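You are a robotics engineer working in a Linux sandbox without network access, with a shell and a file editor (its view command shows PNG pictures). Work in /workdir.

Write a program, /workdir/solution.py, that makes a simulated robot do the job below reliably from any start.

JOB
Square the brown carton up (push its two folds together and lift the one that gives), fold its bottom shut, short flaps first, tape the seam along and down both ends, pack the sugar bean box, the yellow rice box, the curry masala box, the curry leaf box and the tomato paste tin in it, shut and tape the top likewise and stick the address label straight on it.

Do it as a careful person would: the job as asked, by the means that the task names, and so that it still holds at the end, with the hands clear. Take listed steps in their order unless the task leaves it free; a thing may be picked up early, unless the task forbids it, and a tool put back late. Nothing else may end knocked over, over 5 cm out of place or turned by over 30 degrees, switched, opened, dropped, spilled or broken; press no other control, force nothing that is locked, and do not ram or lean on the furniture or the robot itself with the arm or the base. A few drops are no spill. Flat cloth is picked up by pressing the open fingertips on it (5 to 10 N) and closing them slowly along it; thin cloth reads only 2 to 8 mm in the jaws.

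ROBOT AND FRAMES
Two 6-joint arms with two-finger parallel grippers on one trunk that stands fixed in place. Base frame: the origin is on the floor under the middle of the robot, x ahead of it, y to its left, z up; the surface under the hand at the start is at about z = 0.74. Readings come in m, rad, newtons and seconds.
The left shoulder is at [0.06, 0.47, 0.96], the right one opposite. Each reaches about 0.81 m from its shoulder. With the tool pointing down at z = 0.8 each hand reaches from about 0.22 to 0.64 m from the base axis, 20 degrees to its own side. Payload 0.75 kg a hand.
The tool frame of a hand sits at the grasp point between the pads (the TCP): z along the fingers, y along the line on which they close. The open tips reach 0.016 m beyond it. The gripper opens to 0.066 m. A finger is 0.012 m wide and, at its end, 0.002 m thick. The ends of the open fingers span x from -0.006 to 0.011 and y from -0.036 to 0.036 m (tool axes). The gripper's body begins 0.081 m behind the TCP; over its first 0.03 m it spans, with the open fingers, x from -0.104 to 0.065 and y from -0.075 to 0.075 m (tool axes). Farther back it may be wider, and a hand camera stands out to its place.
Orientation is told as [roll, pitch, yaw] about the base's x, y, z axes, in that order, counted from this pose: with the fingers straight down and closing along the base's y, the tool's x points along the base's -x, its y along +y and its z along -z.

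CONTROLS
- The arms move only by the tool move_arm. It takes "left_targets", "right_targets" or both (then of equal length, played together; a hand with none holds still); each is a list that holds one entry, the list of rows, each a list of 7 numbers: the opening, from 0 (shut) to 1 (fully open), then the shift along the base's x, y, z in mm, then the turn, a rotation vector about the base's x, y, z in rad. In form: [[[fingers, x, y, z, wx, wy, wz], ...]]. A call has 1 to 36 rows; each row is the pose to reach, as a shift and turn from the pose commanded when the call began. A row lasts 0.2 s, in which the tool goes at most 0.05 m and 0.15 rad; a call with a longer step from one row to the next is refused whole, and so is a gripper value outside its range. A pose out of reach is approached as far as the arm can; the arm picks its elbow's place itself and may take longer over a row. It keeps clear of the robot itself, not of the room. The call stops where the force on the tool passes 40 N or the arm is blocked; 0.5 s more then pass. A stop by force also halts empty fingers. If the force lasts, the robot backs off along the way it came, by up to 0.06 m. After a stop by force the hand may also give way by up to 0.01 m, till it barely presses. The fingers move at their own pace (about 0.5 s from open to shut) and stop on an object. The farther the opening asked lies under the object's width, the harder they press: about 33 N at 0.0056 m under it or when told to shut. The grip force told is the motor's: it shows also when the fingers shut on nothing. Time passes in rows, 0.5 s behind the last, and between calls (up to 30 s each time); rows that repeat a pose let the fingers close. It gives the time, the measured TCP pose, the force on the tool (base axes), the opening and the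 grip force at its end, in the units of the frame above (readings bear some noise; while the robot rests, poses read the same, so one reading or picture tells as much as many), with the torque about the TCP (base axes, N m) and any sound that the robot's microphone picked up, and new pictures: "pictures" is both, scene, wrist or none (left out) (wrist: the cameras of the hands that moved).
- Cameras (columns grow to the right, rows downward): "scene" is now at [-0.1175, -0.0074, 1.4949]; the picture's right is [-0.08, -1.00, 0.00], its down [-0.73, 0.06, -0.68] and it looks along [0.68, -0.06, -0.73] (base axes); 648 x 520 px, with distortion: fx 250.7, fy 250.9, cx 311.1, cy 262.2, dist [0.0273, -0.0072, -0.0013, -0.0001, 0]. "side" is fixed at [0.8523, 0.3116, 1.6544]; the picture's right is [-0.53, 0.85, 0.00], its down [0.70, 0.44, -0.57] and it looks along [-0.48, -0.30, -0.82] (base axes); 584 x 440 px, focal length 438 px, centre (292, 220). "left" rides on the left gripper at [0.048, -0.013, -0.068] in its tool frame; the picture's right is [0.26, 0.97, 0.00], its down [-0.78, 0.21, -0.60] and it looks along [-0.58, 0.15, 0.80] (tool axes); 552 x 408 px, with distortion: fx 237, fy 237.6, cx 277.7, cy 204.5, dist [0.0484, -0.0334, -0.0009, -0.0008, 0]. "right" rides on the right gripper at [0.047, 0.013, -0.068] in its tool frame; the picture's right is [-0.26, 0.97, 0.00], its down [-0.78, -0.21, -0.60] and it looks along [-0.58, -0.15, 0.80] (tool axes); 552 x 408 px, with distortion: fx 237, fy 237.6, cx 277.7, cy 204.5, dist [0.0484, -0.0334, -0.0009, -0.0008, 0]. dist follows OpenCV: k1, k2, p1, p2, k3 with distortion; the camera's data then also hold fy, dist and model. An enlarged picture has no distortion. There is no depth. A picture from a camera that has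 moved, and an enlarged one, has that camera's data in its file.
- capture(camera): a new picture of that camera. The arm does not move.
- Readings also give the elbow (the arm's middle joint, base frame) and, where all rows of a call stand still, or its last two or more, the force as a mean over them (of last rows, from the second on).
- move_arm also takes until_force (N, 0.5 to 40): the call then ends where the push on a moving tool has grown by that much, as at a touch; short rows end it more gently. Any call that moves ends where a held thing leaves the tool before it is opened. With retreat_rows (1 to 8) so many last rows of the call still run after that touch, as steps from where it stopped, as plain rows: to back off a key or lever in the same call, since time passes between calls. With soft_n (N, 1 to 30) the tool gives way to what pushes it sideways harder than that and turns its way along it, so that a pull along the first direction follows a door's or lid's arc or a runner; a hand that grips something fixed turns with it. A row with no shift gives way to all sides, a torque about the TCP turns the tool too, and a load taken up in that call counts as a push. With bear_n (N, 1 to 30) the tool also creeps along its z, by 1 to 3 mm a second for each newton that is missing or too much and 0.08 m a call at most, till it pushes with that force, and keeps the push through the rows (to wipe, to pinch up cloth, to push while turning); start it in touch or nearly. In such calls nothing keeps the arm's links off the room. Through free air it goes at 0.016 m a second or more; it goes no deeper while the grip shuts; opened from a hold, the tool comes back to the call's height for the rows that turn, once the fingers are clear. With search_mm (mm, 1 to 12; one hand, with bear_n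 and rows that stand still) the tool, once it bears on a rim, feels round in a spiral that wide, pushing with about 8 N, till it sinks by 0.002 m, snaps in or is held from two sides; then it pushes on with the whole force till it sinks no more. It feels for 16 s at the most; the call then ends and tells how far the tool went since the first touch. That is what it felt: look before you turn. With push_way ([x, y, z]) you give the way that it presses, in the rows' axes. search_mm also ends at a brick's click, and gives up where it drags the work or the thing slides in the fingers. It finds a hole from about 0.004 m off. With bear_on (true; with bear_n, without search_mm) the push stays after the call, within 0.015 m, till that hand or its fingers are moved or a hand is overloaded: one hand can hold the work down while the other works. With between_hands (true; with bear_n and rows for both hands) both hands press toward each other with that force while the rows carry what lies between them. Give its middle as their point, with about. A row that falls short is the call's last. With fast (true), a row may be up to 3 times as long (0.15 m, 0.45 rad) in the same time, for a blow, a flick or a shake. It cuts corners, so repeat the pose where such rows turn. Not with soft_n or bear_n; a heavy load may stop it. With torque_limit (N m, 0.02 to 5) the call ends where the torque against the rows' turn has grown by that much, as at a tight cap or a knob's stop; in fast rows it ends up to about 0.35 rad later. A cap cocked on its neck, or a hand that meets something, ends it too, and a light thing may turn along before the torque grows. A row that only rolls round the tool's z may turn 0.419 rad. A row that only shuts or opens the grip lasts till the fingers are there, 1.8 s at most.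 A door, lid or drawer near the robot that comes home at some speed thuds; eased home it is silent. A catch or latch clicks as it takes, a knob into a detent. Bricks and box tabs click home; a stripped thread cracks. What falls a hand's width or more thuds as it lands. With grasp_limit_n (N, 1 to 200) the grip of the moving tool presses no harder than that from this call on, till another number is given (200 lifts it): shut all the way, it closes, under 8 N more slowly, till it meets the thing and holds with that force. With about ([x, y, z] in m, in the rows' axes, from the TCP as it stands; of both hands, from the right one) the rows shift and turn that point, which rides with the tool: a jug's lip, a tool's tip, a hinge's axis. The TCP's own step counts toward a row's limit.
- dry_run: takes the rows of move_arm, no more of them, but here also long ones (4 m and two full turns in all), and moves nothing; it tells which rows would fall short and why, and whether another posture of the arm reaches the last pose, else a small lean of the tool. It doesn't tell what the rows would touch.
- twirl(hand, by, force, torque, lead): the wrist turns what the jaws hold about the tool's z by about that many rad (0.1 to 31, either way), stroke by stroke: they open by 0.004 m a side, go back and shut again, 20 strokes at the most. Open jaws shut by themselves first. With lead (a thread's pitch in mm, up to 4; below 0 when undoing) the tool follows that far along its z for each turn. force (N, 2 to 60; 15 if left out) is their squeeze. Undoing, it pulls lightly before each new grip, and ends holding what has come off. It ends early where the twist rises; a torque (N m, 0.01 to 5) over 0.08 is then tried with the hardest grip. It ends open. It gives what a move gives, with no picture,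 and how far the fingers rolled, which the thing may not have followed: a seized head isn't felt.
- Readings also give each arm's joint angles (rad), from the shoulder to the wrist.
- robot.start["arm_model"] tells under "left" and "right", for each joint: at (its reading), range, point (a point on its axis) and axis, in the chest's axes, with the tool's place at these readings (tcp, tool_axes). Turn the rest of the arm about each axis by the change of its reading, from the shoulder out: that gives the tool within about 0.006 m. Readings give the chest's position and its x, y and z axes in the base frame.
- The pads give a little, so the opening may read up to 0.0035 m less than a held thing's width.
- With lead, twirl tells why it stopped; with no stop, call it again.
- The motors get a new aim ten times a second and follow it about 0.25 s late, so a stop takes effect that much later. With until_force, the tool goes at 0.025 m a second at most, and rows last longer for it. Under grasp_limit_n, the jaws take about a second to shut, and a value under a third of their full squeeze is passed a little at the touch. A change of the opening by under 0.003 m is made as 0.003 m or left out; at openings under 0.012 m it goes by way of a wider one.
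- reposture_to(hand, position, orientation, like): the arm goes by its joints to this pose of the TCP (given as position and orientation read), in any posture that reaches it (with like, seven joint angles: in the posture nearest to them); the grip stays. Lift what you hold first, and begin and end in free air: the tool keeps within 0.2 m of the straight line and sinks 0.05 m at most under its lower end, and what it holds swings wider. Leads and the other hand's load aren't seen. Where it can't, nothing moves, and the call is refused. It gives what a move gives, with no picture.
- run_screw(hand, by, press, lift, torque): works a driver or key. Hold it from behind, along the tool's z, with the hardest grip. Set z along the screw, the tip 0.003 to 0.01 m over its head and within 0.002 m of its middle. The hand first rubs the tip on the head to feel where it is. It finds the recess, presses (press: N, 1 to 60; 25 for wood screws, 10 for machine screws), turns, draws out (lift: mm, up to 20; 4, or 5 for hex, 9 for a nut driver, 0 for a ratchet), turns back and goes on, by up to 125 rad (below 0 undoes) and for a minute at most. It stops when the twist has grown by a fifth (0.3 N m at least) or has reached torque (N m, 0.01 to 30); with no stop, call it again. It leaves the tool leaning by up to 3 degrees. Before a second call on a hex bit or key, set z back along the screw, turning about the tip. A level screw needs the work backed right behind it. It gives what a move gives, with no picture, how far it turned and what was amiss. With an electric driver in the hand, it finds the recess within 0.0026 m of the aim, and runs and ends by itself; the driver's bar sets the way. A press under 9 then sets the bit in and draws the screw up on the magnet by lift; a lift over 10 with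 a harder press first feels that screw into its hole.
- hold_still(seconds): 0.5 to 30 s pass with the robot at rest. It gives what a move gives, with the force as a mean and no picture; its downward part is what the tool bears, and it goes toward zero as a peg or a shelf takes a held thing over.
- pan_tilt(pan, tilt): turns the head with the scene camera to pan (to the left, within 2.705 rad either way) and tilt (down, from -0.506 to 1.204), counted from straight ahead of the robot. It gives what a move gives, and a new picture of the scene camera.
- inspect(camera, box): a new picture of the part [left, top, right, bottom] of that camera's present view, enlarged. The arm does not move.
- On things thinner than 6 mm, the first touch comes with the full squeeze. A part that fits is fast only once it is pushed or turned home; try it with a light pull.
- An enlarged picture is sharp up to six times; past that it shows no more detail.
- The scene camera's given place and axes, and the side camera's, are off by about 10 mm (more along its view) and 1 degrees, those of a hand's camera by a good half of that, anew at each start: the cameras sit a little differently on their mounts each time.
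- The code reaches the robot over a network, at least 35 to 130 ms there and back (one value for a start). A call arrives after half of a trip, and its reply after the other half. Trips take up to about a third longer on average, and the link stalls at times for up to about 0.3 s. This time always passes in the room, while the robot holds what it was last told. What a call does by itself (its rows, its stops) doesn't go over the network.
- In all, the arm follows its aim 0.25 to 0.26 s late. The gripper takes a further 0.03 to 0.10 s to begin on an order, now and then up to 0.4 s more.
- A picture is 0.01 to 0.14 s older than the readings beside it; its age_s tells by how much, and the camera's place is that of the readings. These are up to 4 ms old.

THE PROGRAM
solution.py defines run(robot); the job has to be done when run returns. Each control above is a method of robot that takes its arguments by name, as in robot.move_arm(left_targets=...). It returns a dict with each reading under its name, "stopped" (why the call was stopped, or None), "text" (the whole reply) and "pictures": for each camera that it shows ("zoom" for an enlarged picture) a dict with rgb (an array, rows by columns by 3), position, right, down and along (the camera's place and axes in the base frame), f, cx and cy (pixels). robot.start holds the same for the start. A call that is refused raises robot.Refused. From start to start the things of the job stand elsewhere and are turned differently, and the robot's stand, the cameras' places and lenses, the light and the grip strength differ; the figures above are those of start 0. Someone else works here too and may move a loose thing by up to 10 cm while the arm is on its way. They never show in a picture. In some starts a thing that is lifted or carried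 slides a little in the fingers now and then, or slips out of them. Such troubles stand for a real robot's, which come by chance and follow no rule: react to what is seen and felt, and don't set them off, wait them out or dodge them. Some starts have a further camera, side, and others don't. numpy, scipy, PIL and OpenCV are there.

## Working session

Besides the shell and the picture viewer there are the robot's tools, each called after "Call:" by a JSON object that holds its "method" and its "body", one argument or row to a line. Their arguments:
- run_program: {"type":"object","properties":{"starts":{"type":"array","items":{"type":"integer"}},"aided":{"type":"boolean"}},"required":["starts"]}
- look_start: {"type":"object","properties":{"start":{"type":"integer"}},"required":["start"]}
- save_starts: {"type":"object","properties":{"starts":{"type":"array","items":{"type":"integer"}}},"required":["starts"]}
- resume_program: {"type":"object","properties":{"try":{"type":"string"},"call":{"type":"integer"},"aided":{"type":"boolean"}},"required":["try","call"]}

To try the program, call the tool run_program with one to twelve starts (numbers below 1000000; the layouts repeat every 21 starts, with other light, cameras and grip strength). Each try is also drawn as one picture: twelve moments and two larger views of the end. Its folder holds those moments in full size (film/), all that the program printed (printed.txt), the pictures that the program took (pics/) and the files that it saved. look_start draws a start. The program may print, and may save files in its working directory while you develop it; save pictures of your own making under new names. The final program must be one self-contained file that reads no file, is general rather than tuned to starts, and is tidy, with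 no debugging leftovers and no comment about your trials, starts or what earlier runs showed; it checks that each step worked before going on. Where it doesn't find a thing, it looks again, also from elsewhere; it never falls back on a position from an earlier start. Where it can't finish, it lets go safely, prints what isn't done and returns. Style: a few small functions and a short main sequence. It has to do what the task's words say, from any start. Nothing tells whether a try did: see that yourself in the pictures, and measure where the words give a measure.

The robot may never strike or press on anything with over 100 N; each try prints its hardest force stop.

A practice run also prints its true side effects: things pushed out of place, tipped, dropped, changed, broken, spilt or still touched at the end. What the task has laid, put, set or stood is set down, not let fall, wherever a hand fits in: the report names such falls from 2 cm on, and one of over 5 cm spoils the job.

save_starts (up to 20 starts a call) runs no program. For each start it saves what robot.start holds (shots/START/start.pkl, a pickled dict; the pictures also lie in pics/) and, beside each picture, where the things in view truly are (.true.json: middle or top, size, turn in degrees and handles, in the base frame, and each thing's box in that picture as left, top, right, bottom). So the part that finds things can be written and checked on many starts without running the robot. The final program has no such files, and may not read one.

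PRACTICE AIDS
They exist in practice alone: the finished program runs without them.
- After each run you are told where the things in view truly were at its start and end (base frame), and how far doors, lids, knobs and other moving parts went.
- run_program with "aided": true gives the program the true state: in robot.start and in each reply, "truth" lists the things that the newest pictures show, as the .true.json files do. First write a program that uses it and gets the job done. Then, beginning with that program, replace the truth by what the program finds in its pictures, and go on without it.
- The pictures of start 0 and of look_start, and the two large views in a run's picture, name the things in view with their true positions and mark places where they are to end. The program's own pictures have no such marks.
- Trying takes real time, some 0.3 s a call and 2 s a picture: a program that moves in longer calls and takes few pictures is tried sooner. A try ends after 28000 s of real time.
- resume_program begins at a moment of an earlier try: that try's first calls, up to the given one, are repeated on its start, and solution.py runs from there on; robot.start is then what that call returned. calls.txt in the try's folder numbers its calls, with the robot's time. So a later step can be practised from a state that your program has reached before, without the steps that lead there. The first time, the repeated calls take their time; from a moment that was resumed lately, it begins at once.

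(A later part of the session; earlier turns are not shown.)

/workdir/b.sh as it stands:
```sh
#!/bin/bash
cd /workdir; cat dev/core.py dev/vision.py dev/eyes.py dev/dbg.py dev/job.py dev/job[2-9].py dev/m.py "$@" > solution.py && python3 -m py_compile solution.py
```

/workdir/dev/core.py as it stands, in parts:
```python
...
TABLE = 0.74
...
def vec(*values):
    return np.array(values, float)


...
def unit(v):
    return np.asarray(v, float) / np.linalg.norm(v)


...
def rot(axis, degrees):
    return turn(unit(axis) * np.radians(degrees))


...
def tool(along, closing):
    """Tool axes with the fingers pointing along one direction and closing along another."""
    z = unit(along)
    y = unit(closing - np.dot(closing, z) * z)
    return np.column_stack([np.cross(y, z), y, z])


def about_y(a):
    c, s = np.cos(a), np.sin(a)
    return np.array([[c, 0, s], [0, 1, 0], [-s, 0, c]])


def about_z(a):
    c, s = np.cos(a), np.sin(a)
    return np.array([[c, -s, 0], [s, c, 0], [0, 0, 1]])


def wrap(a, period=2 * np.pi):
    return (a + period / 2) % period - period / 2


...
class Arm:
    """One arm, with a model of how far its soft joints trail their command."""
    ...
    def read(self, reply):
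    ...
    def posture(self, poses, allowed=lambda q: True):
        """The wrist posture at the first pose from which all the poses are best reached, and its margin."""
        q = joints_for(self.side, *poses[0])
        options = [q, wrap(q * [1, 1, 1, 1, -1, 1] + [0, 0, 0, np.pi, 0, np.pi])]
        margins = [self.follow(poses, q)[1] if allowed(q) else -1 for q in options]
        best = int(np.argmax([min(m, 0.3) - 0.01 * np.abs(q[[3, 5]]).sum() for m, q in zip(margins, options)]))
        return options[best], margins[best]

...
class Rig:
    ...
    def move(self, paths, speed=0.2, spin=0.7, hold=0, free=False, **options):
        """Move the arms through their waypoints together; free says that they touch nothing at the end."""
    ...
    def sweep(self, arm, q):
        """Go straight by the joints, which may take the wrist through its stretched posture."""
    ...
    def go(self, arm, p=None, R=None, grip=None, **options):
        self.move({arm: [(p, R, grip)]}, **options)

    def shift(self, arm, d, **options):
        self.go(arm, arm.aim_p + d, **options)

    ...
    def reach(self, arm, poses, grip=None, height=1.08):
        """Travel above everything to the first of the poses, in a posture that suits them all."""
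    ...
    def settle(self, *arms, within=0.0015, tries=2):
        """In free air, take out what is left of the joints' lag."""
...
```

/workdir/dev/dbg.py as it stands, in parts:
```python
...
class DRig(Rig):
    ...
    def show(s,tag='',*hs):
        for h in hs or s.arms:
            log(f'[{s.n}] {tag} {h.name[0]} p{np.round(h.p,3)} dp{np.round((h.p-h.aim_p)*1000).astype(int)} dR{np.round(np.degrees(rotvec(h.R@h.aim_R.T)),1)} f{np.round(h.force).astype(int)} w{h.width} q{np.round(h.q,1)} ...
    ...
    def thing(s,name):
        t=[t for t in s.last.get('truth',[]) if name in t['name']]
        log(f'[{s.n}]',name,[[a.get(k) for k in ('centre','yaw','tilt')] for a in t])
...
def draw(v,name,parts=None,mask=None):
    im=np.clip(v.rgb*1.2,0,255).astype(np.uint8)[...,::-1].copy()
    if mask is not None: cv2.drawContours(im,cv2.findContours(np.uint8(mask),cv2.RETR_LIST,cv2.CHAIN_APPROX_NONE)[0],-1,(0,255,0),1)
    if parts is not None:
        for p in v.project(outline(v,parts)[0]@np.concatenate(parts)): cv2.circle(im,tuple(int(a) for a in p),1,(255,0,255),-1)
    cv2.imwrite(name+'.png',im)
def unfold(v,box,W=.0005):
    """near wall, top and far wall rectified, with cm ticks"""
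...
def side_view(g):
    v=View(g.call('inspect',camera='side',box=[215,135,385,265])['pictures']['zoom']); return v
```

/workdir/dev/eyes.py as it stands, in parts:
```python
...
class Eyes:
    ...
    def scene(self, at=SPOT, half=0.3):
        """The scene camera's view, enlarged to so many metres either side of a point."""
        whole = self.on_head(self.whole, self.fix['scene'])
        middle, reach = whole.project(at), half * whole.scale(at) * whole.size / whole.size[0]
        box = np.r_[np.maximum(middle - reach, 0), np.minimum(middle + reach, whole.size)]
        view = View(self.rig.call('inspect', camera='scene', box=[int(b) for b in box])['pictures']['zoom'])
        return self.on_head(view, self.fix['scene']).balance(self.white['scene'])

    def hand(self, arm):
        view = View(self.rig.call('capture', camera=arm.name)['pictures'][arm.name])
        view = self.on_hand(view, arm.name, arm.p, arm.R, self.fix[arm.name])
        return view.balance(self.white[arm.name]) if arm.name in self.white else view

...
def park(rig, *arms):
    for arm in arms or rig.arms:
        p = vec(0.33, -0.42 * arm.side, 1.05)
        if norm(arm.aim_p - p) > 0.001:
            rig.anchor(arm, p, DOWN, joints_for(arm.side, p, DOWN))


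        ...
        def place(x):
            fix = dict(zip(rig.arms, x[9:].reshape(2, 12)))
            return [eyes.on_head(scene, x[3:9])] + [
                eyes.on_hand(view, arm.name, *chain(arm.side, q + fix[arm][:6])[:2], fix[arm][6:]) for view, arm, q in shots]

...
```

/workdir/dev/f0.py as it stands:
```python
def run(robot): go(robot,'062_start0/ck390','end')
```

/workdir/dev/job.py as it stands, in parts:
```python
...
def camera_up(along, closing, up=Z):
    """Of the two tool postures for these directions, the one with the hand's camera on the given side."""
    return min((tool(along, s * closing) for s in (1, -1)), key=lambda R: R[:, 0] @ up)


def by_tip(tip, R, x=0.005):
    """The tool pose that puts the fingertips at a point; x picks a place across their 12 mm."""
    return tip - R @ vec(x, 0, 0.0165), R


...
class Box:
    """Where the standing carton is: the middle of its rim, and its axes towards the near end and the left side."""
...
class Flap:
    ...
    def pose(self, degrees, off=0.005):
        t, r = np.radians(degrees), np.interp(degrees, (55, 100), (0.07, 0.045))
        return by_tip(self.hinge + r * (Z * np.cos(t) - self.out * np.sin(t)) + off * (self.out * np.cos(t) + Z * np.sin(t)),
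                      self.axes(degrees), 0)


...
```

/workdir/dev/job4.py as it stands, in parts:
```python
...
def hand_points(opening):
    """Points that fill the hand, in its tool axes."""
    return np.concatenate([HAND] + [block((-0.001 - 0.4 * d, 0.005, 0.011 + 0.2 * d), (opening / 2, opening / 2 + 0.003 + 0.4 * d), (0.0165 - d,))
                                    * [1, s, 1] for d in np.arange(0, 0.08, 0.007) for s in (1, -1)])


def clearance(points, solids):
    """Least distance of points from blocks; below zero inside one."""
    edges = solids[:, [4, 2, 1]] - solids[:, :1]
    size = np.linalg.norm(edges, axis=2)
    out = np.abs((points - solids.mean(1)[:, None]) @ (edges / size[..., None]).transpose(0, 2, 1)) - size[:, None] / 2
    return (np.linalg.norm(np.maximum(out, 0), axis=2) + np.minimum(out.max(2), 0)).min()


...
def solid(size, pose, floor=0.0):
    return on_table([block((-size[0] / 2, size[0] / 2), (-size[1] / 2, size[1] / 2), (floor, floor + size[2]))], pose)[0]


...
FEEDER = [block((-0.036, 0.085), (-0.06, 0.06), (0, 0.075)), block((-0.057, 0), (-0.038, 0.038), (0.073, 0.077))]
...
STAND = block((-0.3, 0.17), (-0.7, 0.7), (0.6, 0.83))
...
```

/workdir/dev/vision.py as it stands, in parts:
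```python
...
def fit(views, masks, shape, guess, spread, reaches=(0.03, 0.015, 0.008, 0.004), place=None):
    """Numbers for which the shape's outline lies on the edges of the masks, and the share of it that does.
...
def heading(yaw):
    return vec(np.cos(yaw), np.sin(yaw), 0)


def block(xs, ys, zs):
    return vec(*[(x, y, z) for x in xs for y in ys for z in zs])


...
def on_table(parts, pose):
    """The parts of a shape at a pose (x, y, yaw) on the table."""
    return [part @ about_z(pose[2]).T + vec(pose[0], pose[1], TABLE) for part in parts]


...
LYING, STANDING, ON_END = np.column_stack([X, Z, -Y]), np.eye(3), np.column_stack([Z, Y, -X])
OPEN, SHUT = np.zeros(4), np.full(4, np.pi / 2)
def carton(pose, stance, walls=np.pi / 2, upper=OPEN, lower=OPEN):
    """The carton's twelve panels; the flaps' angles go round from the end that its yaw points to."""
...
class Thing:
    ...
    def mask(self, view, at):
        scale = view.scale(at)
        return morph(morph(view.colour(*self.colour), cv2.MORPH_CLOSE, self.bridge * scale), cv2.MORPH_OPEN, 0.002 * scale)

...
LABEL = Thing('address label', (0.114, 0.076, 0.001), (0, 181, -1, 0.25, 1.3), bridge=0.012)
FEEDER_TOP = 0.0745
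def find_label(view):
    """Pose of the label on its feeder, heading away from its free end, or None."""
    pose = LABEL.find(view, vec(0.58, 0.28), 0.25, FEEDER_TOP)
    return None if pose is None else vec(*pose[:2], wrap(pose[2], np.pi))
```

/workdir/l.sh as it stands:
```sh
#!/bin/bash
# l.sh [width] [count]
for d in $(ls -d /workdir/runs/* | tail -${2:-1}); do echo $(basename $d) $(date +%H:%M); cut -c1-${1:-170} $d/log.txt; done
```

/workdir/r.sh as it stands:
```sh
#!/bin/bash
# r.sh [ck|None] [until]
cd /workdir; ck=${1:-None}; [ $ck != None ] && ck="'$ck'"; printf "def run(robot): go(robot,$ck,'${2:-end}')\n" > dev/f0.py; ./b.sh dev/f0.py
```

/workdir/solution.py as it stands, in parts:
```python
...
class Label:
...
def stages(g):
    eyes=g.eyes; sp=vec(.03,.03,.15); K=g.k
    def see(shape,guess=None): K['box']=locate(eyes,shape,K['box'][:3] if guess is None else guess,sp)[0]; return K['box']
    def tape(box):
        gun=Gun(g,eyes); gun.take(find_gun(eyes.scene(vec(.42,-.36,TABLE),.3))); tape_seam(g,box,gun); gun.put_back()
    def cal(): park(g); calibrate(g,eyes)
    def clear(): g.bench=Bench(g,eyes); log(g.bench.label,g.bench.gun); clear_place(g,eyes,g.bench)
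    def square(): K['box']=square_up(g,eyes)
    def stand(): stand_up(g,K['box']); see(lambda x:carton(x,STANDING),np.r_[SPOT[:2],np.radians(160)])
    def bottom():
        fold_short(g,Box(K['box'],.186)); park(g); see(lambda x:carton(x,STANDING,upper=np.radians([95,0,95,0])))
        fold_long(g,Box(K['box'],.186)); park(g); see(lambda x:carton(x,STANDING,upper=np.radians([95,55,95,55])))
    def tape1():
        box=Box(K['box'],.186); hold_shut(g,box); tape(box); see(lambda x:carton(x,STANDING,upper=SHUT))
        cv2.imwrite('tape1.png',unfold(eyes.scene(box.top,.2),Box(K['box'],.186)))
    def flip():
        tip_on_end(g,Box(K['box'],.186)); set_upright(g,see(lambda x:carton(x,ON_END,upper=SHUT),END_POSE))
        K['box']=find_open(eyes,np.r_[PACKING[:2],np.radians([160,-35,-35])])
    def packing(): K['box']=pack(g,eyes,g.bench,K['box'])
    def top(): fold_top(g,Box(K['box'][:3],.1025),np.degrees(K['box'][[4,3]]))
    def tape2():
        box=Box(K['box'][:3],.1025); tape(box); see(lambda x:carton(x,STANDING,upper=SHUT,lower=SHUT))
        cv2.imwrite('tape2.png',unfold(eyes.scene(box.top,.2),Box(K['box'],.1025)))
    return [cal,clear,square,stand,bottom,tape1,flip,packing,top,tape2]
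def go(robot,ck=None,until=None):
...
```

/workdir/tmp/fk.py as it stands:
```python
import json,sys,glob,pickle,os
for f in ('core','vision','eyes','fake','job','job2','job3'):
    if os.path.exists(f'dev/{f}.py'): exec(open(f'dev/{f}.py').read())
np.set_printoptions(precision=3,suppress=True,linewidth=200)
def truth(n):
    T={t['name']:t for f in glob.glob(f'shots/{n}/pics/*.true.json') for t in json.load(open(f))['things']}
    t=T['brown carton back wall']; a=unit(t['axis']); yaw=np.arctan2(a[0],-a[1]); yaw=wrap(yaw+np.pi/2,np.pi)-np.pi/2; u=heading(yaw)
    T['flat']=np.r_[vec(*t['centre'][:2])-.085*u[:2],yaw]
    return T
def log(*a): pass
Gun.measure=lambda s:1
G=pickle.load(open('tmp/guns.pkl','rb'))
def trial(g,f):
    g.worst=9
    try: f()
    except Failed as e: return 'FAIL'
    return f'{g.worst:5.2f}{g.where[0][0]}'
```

View /workdir/tmp/m.png

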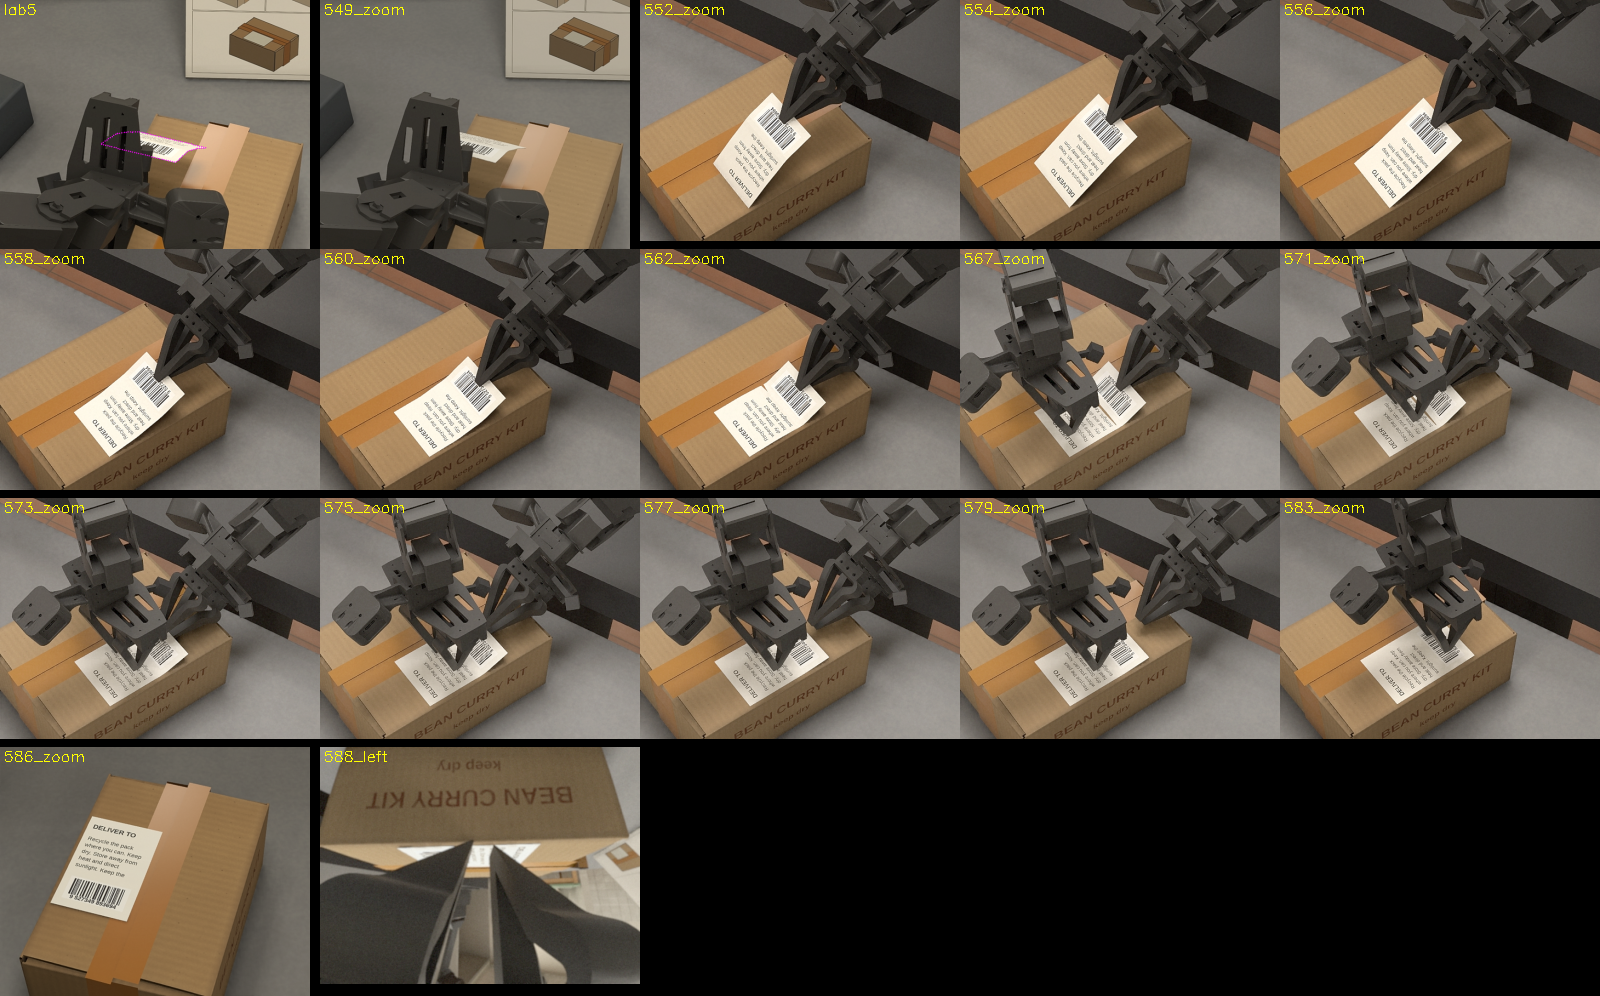

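```bash
cd /workdir && cat > dev/job5.py <<'E'


# ---------------------------------------------------------------- the label

THIRD = 0.038
TOP = 0.0025
LABEL_ACROSS = 0.041


class Label:
    """The address label, pinched by its free end. Its axes start there: along it, to its left, and up."""

    def __init__(self, arm, skew, flip, slope):
        self.arm, self.slope = arm, slope
        self.axes = tool(heading(np.radians(skew)), flip * Z).T
        self.origin = vec(0.005, 0, 0.0165) - self.axes @ vec(0.015 - 0.00005 * abs(skew), -0.0003 * skew, 0)
        self.pitch = rot(np.cross(Z, heading(np.radians(skew))), 13)

    def tool_pose(self, origin, axes):
        R = axes @ self.axes.T
        return origin - R @ self.origin, R

    def taking(self, pose):
        """The way of the hand to the label on its feeder, and the pose to which it lifts it."""
        axes = about_z(pose[2])
        p, R = self.tool_pose(vec(*pose[:2], TABLE + FEEDER_TOP + 0.006) - 1.5 * THIRD * axes[:, 0], axes @ self.pitch)
        back = 0.03 * unit(R[:, 2] * [1, 1, 0])
        return [(p - back + 0.14 * Z, R), (p - back, R), (p, R), (p + 0.14 * Z, R)]

    def laying(self, box, hang, up=0.0):
        """The tool pose while the label's other end rests on the carton and its loose part slopes by so many degrees."""
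        axes = rot(box.w, -self.slope) @ np.column_stack([-box.m, box.w, Z])
        fold = box.at(-1.5 * THIRD, LABEL_ACROSS, TOP + 0.001 + up) + 2 * THIRD * rot(box.w, hang) @ box.m
        return self.tool_pose(fold - THIRD * axes[:, 0], axes)

    def measure(self, view):
        """See how the label hangs in the fingers; gives how much of its outline was found."""
        arm = self.arm

        def held(x):
            return self.origin + self.axes @ vec(x[0], x[1], 0), self.axes @ about_z(x[2])

        def shape(x):
            origin, axes = held(x)
            at, axes, parts = arm.p + arm.R @ origin, arm.R @ axes, []
            for bend in (x[3], x[4], x[5]):
                axes = axes @ about_y(bend)
                parts.append(at + block((0, THIRD), (-0.038, 0.038), (0,)) @ axes.T)
                at = at + THIRD * axes[:, 0]
            return parts

        x, support = fit([view], [LABEL.mask(view, arm.p)], shape, vec(0, 0, 0, 0, 0.22, 0.06), vec(0.005, 0.008, 0.15, 0.05, 0.1, 0.05),
                         (0.025, 0.012, 0.006, 0.004))
        draw(view, f'lab{len(os.listdir("."))}', shape(x)); log('label', (x[:2] * 1000).round(1), np.degrees(x[2:]).round(1), round(support, 2))
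        self.origin, self.axes = held(x)
        return support


def plan_label(rig, pose, box):
    """The pinch that has the most room, both at the feeder and on the carton."""
    solids = np.array([STAND, block((0, 1), (-1, 1), (0.6, TABLE)), *on_table(FEEDER[:1], pose), solid((0.247, 0.177, 0.105), box.pose)])

    def merit(skew, flip, slope):
        label = Label(rig.left, skew, flip, slope)
        ways = label.taking(pose), [label.laying(box, hang) for hang in (45, 0)]
        room = [clearance(p + hand_points(opening) @ R.T, solids) for way, opening in zip(ways, (0.026, 0)) for p, R in way]
        margin = min(label.arm.posture(way)[1] for way in ways)
        dbg[skew, flip, slope] = (np.round(room, 3), round(margin, 2))
        return min(*room[:4], 0.008) + min(*room[4:], 0.008) + 0.2 * min(margin, 0.12) - 0.00003 * (abs(skew) + slope)

    dbg = {}
    best = max(itertools.product(range(30, -91, -15), (1, -1), (30, 38, 46)), key=lambda choice: merit(*choice))
    log(best, dbg[best])
    return Label(rig.left, *best)


def pressing(box, along, up):
    return by_tip(box.at(along, LABEL_ACROSS, TOP + up), camera_up(-Z + 0.1 * up / 0.15 * box.w, box.w, -box.m))


def pat(rig, box, *places):
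    """Press the label down with both fingertips of the right hand, and stay on the last place."""
    rig.move({rig.right: [pressing(box, along, up) for along in places for up in (0.012, -0.005, -0.005, 0.012)][:-1]}, speed=0.04)
    rig.show('pat', rig.right)


def stick_label(rig, eyes, pose, box):
    left, right = rig.arms
    label = plan_label(rig, pose, box)
    way = label.taking(pose)
    rig.reach(left, way, 0.4, height=0.95)
    rig.go(left, *way[1], speed=0.1, free=True)
    rig.go(left, *way[2], speed=0.04, free=True)
    rig.settle(left)
    rig.go(left, grip=0, hold=4); rig.show('shut', left)
    rig.go(left, *way[3], speed=0.06)
    rig.sweep(left, left.posture([label.laying(box, 45, 0.08), label.laying(box, 0)])[0])
    rig.go(left, *label.laying(box, 45, 0.03), speed=0.08, free=True)
    rig.settle(left)
    rig.reach(right, [pressing(box, -0.045, 0.2), pressing(box, -0.045, 0)], 0.8, height=1.05)
    label.measure(eyes.hand(right)); rig.thing('label')
    rig.go(left, *label.laying(box, 45, 0.012), speed=0.04, free=True)
    rig.settle(left)
    rig.move({left: [label.laying(box, hang) for hang in (45, 35, 25, 15, 7, 0)]}, speed=0.03); rig.show('', left); side_view(rig); rig.thing('label')
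    rig.go(right, *pressing(box, -0.045, 0.02), speed=0.1, free=True)
    pat(rig, box, -0.045, -0.027, -0.008); side_view(rig); rig.thing('label')
    rig.go(left, grip=0.2, hold=2)
    back = -0.04 * unit(left.aim_R[:, 2] * [1, 1, 0])
    rig.shift(left, back, speed=0.02); rig.show(); side_view(rig); rig.thing('label')
    rig.shift(left, 0.1 * Z + back / 2, speed=0.08)
    park(rig, left)
    rig.go(right, *pressing(box, -0.008, 0.02), speed=0.04)
    pat(rig, box, 0.01, 0.028, 0.046); side_view(rig); rig.thing('label')
    rig.shift(right, 0.1 * Z, speed=0.08)
    park(rig, right)
E
cat > tmp/p4.py <<'E'
exec(open('tmp/fk.py').read()); exec(open('dev/job4.py').read()); exec(open('dev/job5.py').read())
class R_: left=Arm('left',-1); right=Arm('right',1)
box=Box(vec(.38,-.028,np.radians(158)),.1025)
log=print
for n in (0,2,3,5,6,13,15,18):
    T=truth(n); t=T['address label']; pose=vec(*t['centre'][:2],np.radians(wrap(t['yaw']+90,180)))
    print(n,end=' '); l=plan_label(R_,pose,box)
l=Label(R_.left,0,1,30); print(l.laying(box,0),l.laying(box,45)[0])
print(R_.right.posture([pressing(box,-.045,.2)]+[pressing(box,a,0) for a in (-.045,.05)]))
E
python3 tmp/p4.py
```

```text
0 (-60, -1, 30) (array([ 0.132,  0.02 ,  0.005,  0.117,  0.006, -0.022]), np.float64(0.2))
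2 (-60, -1, 30) (array([ 0.132,  0.02 ,  0.005,  0.117,  0.006, -0.022]), np.float64(0.21))
3 (-75, 1, 30) (array([ 0.133,  0.012,  0.005,  0.117,  0.012, -0.021]), np.float64(0.25))
5 (-45, 1, 30) (array([ 0.133,  0.027,  0.006,  0.118, -0.013, -0.035]), np.float64(0.07))
6 (-60, -1, 30) (array([ 0.073,  0.006,  0.005,  0.074,  0.006, -0.022]), np.float64(0.21))
13 (-75, 1, 30) (array([ 0.133,  0.012,  0.005,  0.117,  0.012, -0.021]), np.float64(0.25))
15 (-75, 1, 30) (array([ 0.133,  0.012,  0.005,  0.117,  0.012, -0.021]), np.float64(0.22))
18 (-75, 1, 30) (array([ 0.133,  0.012,  0.005,  0.117,  0.012, -0.021]), np.float64(0.25))
(array([0.344, 0.025, 0.826]), array([[ 0.375, -0.464,  0.803],
       [ 0.927,  0.187, -0.324],
       [-0.   ,  0.866,  0.5  ]])) [0.365 0.017 0.88 ]
(array([0.864, 0.892, 0.196, 0.045, 1.927, 1.267]), np.float64(-0.1542075166864798))
```

```bash
cd /workdir && python3 - <<'E'
s=open('dev/job5.py').read()
s=s.replace("rot(box.w, -self.slope)","rot(box.w, self.slope)")
s=s.replace("return by_tip(box.at(along, LABEL_ACROSS, TOP + up), camera_up(-Z + 0.1 * up / 0.15 * box.w, box.w, -box.m))","lean = max(2 * up, 0)\n    return by_tip(box.at(along, LABEL_ACROSS - lean * up, TOP + up), camera_up(lean * box.w - Z, box.w, -box.m))")
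s=s.replace("pressing(box, -0.045, 0.2), pressing(box, -0.045, 0)], 0.8, height=1.05)","pressing(box, -0.045, 0.15), pressing(box, -0.045, 0)], 0.8, height=1.0)")
open('dev/job5.py','w').write(s)
s=open('dev/m.py').read()
s=s.replace("    return [cal,clear,square,stand,bottom,tape1,flip,packing,top,tape2]","""    def label():
        box=Box(K['box'][:3],.1025); stick_label(g,eyes,find_label(eyes.scene(vec(*g.bench.label[:2],.8),.2)),box)
        see(lambda x:carton(x,STANDING,upper=SHUT,lower=SHUT)); g.thing('label')
        cv2.imwrite('tape3.png',unfold(eyes.scene(box.top,.2),Box(K['box'],.1025)))
    return [cal,clear,square,stand,bottom,tape1,flip,packing,top,tape2,label]""")
open('dev/m.py','w').write(s)
E
sed -i 's/pressing(box,-.045,.2)/pressing(box,-.045,.15)/' tmp/p4.py; python3 tmp/p4.py; ./r.sh 064_start0/ck481
```

```text
0 (0, 1, 30) (array([0.133, 0.024, 0.009, 0.127, 0.045, 0.01 ]), np.float64(0.47))
2 (0, -1, 30) (array([0.079, 0.021, 0.009, 0.082, 0.045, 0.01 ]), np.float64(0.31))
3 (0, 1, 30) (array([0.133, 0.024, 0.009, 0.127, 0.045, 0.01 ]), np.float64(0.35))
5 (0, 1, 30) (array([0.133, 0.024, 0.009, 0.127, 0.045, 0.01 ]), np.float64(0.37))
6 (-60, -1, 46) (array([0.073, 0.006, 0.005, 0.074, 0.063, 0.01 ]), np.float64(0.29))
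13 (-15, 1, 30) (array([0.114, 0.024, 0.008, 0.127, 0.04 , 0.01 ]), np.float64(0.22))
15 (0, -1, 30) (array([0.091, 0.008, 0.009, 0.103, 0.045, 0.01 ]), np.float64(0.15))
18 (0, -1, 30) (array([0.1  , 0.023, 0.009, 0.111, 0.045, 0.01 ]), np.float64(0.27))
(array([0.344, 0.025, 0.866]), array([[ 0.375,  0.464,  0.803],
       [ 0.927, -0.187, -0.324],
       [ 0.   ,  0.866, -0.5  ]])) [0.365 0.017 0.919]
(array([0.814, 0.507, 1.034, 0.108, 1.329, 1.187]), np.float64(-0.15420751668647992))
```

```bash
cd /workdir && python3 - <<'E'
s=open('dev/job5.py').read()
a=s.index('def pressing'); b=s.index('def stick_label')
s=s[:a]+'''def pressing(box, along, across, up):
    return by_tip(box.at(along, LABEL_ACROSS + across, TOP + up), camera_up(0.27 * box.w - Z, box.m, -box.w))


def pat(rig, box, along):
    """Press one half of the label down with both fingertips of the right hand, and stay on it."""
    way = [pressing(box, along, across, up) for across in (0.025, -0.025, 0) for up in (0.014, -0.005, -0.005, 0.014)]
    rig.move({rig.right: way[:-1]}, speed=0.04)
    rig.show('pat', rig.right)


'''+s[b:]
s=s.replace("[pressing(box, -0.045, 0.15), pressing(box, -0.045, 0)], 0.8, height=1.0)","[pressing(box, -0.03, -0.05, 0.14), pressing(box, -0.024, 0.025, 0)], 0.62, height=1.0)")
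s=s.replace("    rig.go(right, *pressing(box, -0.045, 0.02), speed=0.1, free=True)\n    pat(rig, box, -0.045, -0.027, -0.008)","    rig.go(right, *pressing(box, -0.024, 0.025, 0.025), speed=0.1, free=True)\n    pat(rig, box, -0.024)")
s=s.replace("    rig.go(right, *pressing(box, -0.008, 0.02), speed=0.04)\n    pat(rig, box, 0.01, 0.028, 0.046)","    rig.shift(right, 0.025 * Z, speed=0.04)\n    pat(rig, box, 0.024)")
open('dev/job5.py','w').write(s)
E
sed -i '$d' tmp/p4.py; echo "print(R_.right.posture([pressing(box,-.03,-.05,.14),pressing(box,-.024,.025,0),pressing(box,.024,-.025,0)]))" >> tmp/p4.py;  python3 tmp/p4.py | tail -1; ./r.sh 064_start0/ck481
```

```text
(array([0.85 , 0.462, 1.14 , 0.09 , 1.291, 2.79 ]), np.float64(0.16290189013348222))
```

Call:
{"method": "resume_program", "body": {
  "try": "064_start0",
  "call": 481,
  "aided": true
}}

```text
start 0: the program ran to its end; ended at 874 s after 34 calls; force stops 0; side effects: none; picture: runs/068_start0/film.png
truly, at the start (base frame, m): brown carton middle [0.35, -0.03, 0.742], turned -81.0 degrees; sugar bean box middle [0.329, 0.158, 0.761], turned 20.0 degrees; brown carton inside top [0.306, -0.037, 0.828], turned -81.0 degrees; yellow rice box middle [0.282, 0.334, 0.761], turned -127.0 degrees; curry masala box middle [0.521, 0.071, 0.755], turned 15.0 degrees; curry leaf box middle [0.45, 0.199, 0.754], turned -3.0 degrees; tomato paste tin middle [0.252, -0.398, 0.759], turned -117.0 degrees; address label middle [0.581, 0.265, 0.815], turned -123.0 degrees; brown carton left wall middle [0.344, 0.005, 0.749], turned to 2.0 degrees (shut 90.0, open 0.0); brown carton front bottom flap middle [0.257, -0.045, 0.742], turned to 0.0 degrees (shut 90.0, open 0.0); brown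 carton left bottom flap middle [0.255, -0.01, 0.749], turned to 0.0 degrees (shut 90.0, open 0.0); brown carton back wall middle [0.378, -0.197, 0.752], turned to 178.0 degrees (shut 90.0, open 0.0); brown carton left top flap middle [0.433, 0.02, 0.749], turned to 0.0 degrees (shut 90.0, open 0.0); brown carton front top flap middle [0.442, -0.014, 0.742], turned to 0.0 degrees (shut 90.0, open 0.0); brown carton back bottom flap middle [0.285, -0.213, 0.752], turned to 0.0 degrees (shut 90.0, open 0.0); brown carton back top flap middle [0.47, -0.182, 0.752], turned to 0.0 degrees (shut 90.0, open 0.0)
truly, at the end (base frame, m): brown carton middle [0.346, -0.111, 0.792], turned 157.0 degrees; address label middle [0.388, 0.01, 0.845], turned -113.0 degrees; red tape gun middle [0.435, -0.389, 0.769], turned 15.0 degrees; brown carton front top flap middle [0.362, -0.071, 0.844], turned to 89.0 degrees (shut 90.0, open 0.0); label feeder middle [0.603, 0.251, 0.777], turned -123.0 degrees; brown carton left top flap middle [0.448, -0.062, 0.839], turned to 90.0 degrees (shut 90.0, open 0.0)
truly, parts that move: brown carton left wall turns from 90 (shut) to 0 (open) degrees: 2 at the start, 2 to 87.9 on the way, 87.9 at the end; brown carton front bottom flap turns from 90 (shut) to 0 (open) degrees: 0 at the start, 0 to 0 on the way, 0 at the end; brown carton left bottom flap turns from 90 (shut) to 0 (open) degrees: 0 at the start, 0 to 0 on the way, 0 at the end; brown carton back wall turns from 90 (shut) to 0 (open) degrees: 178 at the start, 92.1 to 178 on the way, 92.1 at the end; brown carton left top flap turns from 90 (shut) to 0 (open) degrees: 0 at the start, 0 to 90 on the way, 90 at the end; brown carton front top flap turns from 90 (shut) to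 0 (open) degrees: 0 at the start, 0 to 89.1 on the way, 89 at the end; brown carton back bottom flap turns from 90 (shut) to 0 (open) degrees: 0 at the start, 0 to 90 on the way, 90 at the end; brown carton back top flap turns from 90 (shut) to 0 (open) degrees: 0 at the start, 0 to 90.3 on the way, 90.3 at the end
```

```bash
cd /workdir && ./l.sh 130 | sed 's/, \[\[0.603.*//' ; python3 mont.py last './lab*,55[0-9]_zoom,5[6-9]*zoom,./tape3.png' 5 320
```

```text
068_start0 04:24
(0, 1, 30) (array([0.133, 0.024, 0.009, 0.127, 0.045, 0.01 ]), np.float64(0.46))
[490] shut l p[0.533 0.296 0.821] dp[-1 -1  0] dR[-0.4 -0.7 -0.3] f[-5  1 10] w0.0006 q[ 0.2  0.7  2.2 -0.4 -1.1 -1.5]
label [1.  0.6] [-0.4 -0.2 13.2  3.4] 0.93
[497] label [[[0.401, 0.004, 0.909], -113.0, 44]
[499]  l p[0.342 0.028 0.865] dp[-1  1 -1] dR[ 0.1 -0.3  0. ] f[ 1 -1  2] w0.0 q[ 1.3  0.5  1.9 -1.7  0.7  0.7]
[500] label [[[0.391, 0.009, 0.855], -113.0, 1]
[502] pat r p[ 0.414 -0.004  0.862] dp[1 2 8] dR[ 0.8 -0.7  0.2] f[-3 -4 12] w0.0409 q[0.9 0.7 1.1 0.1 1.  2.8]
[503] label [[[0.391, 0.009, 0.854], -113.0, 0]
[505]  l p[0.306 0.041 0.871] dp[ 0 -1  5] dR[-0.4 -0.4 -0.3] f[ 2 -5 -3] w0.013 q[ 1.3  0.5  2.  -1.7  0.8  0.8]
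[505]  r p[ 0.414 -0.004  0.862] dp[0 2 8] dR[ 0.8 -0.6  0.2] f[-4 -4  9] w0.0409 q[0.9 0.7 1.1 0.1 1.  2.8]
[506] label [[[0.388, 0.01, 0.846], -113.0, 0]
[510] pat r p[0.369 0.015 0.862] dp[0 2 8] dR[ 0.6 -0.4  0.4] f[ 3  0 12] w0.0409 q[1.  0.7 1.2 0.1 1.  2.9]
[511] label [[[0.388, 0.01, 0.845], -113.0, 0]
locate [ 0.3791 -0.0255] [157.5] 0.81
[514]  ftf=89 ltf=90 ([0.346, -0.111, 0.792], 157.0, 90)
[514] label [[[0.388, 0.01, 0.845], -113.0, 0]
checkpoint 515 label 874
/workdir/runs/068_start0 8
```

View /workdir/tmp/m.png

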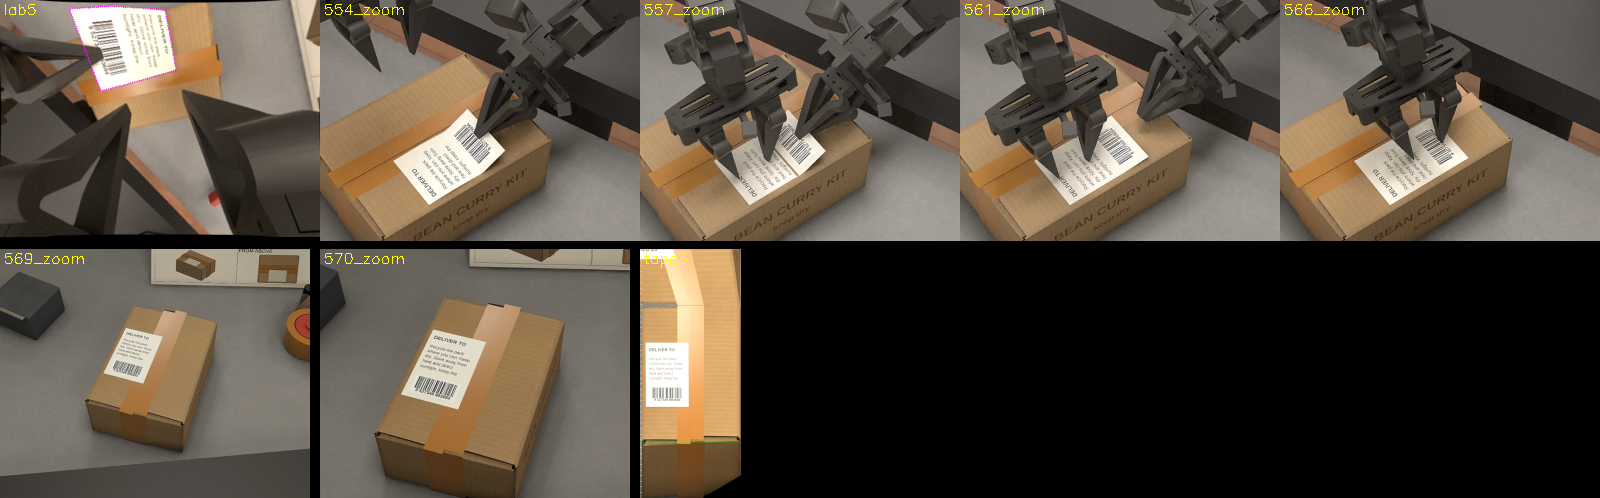

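```bash
cd /workdir && ./r.sh None && nproc
```

```text
2
```

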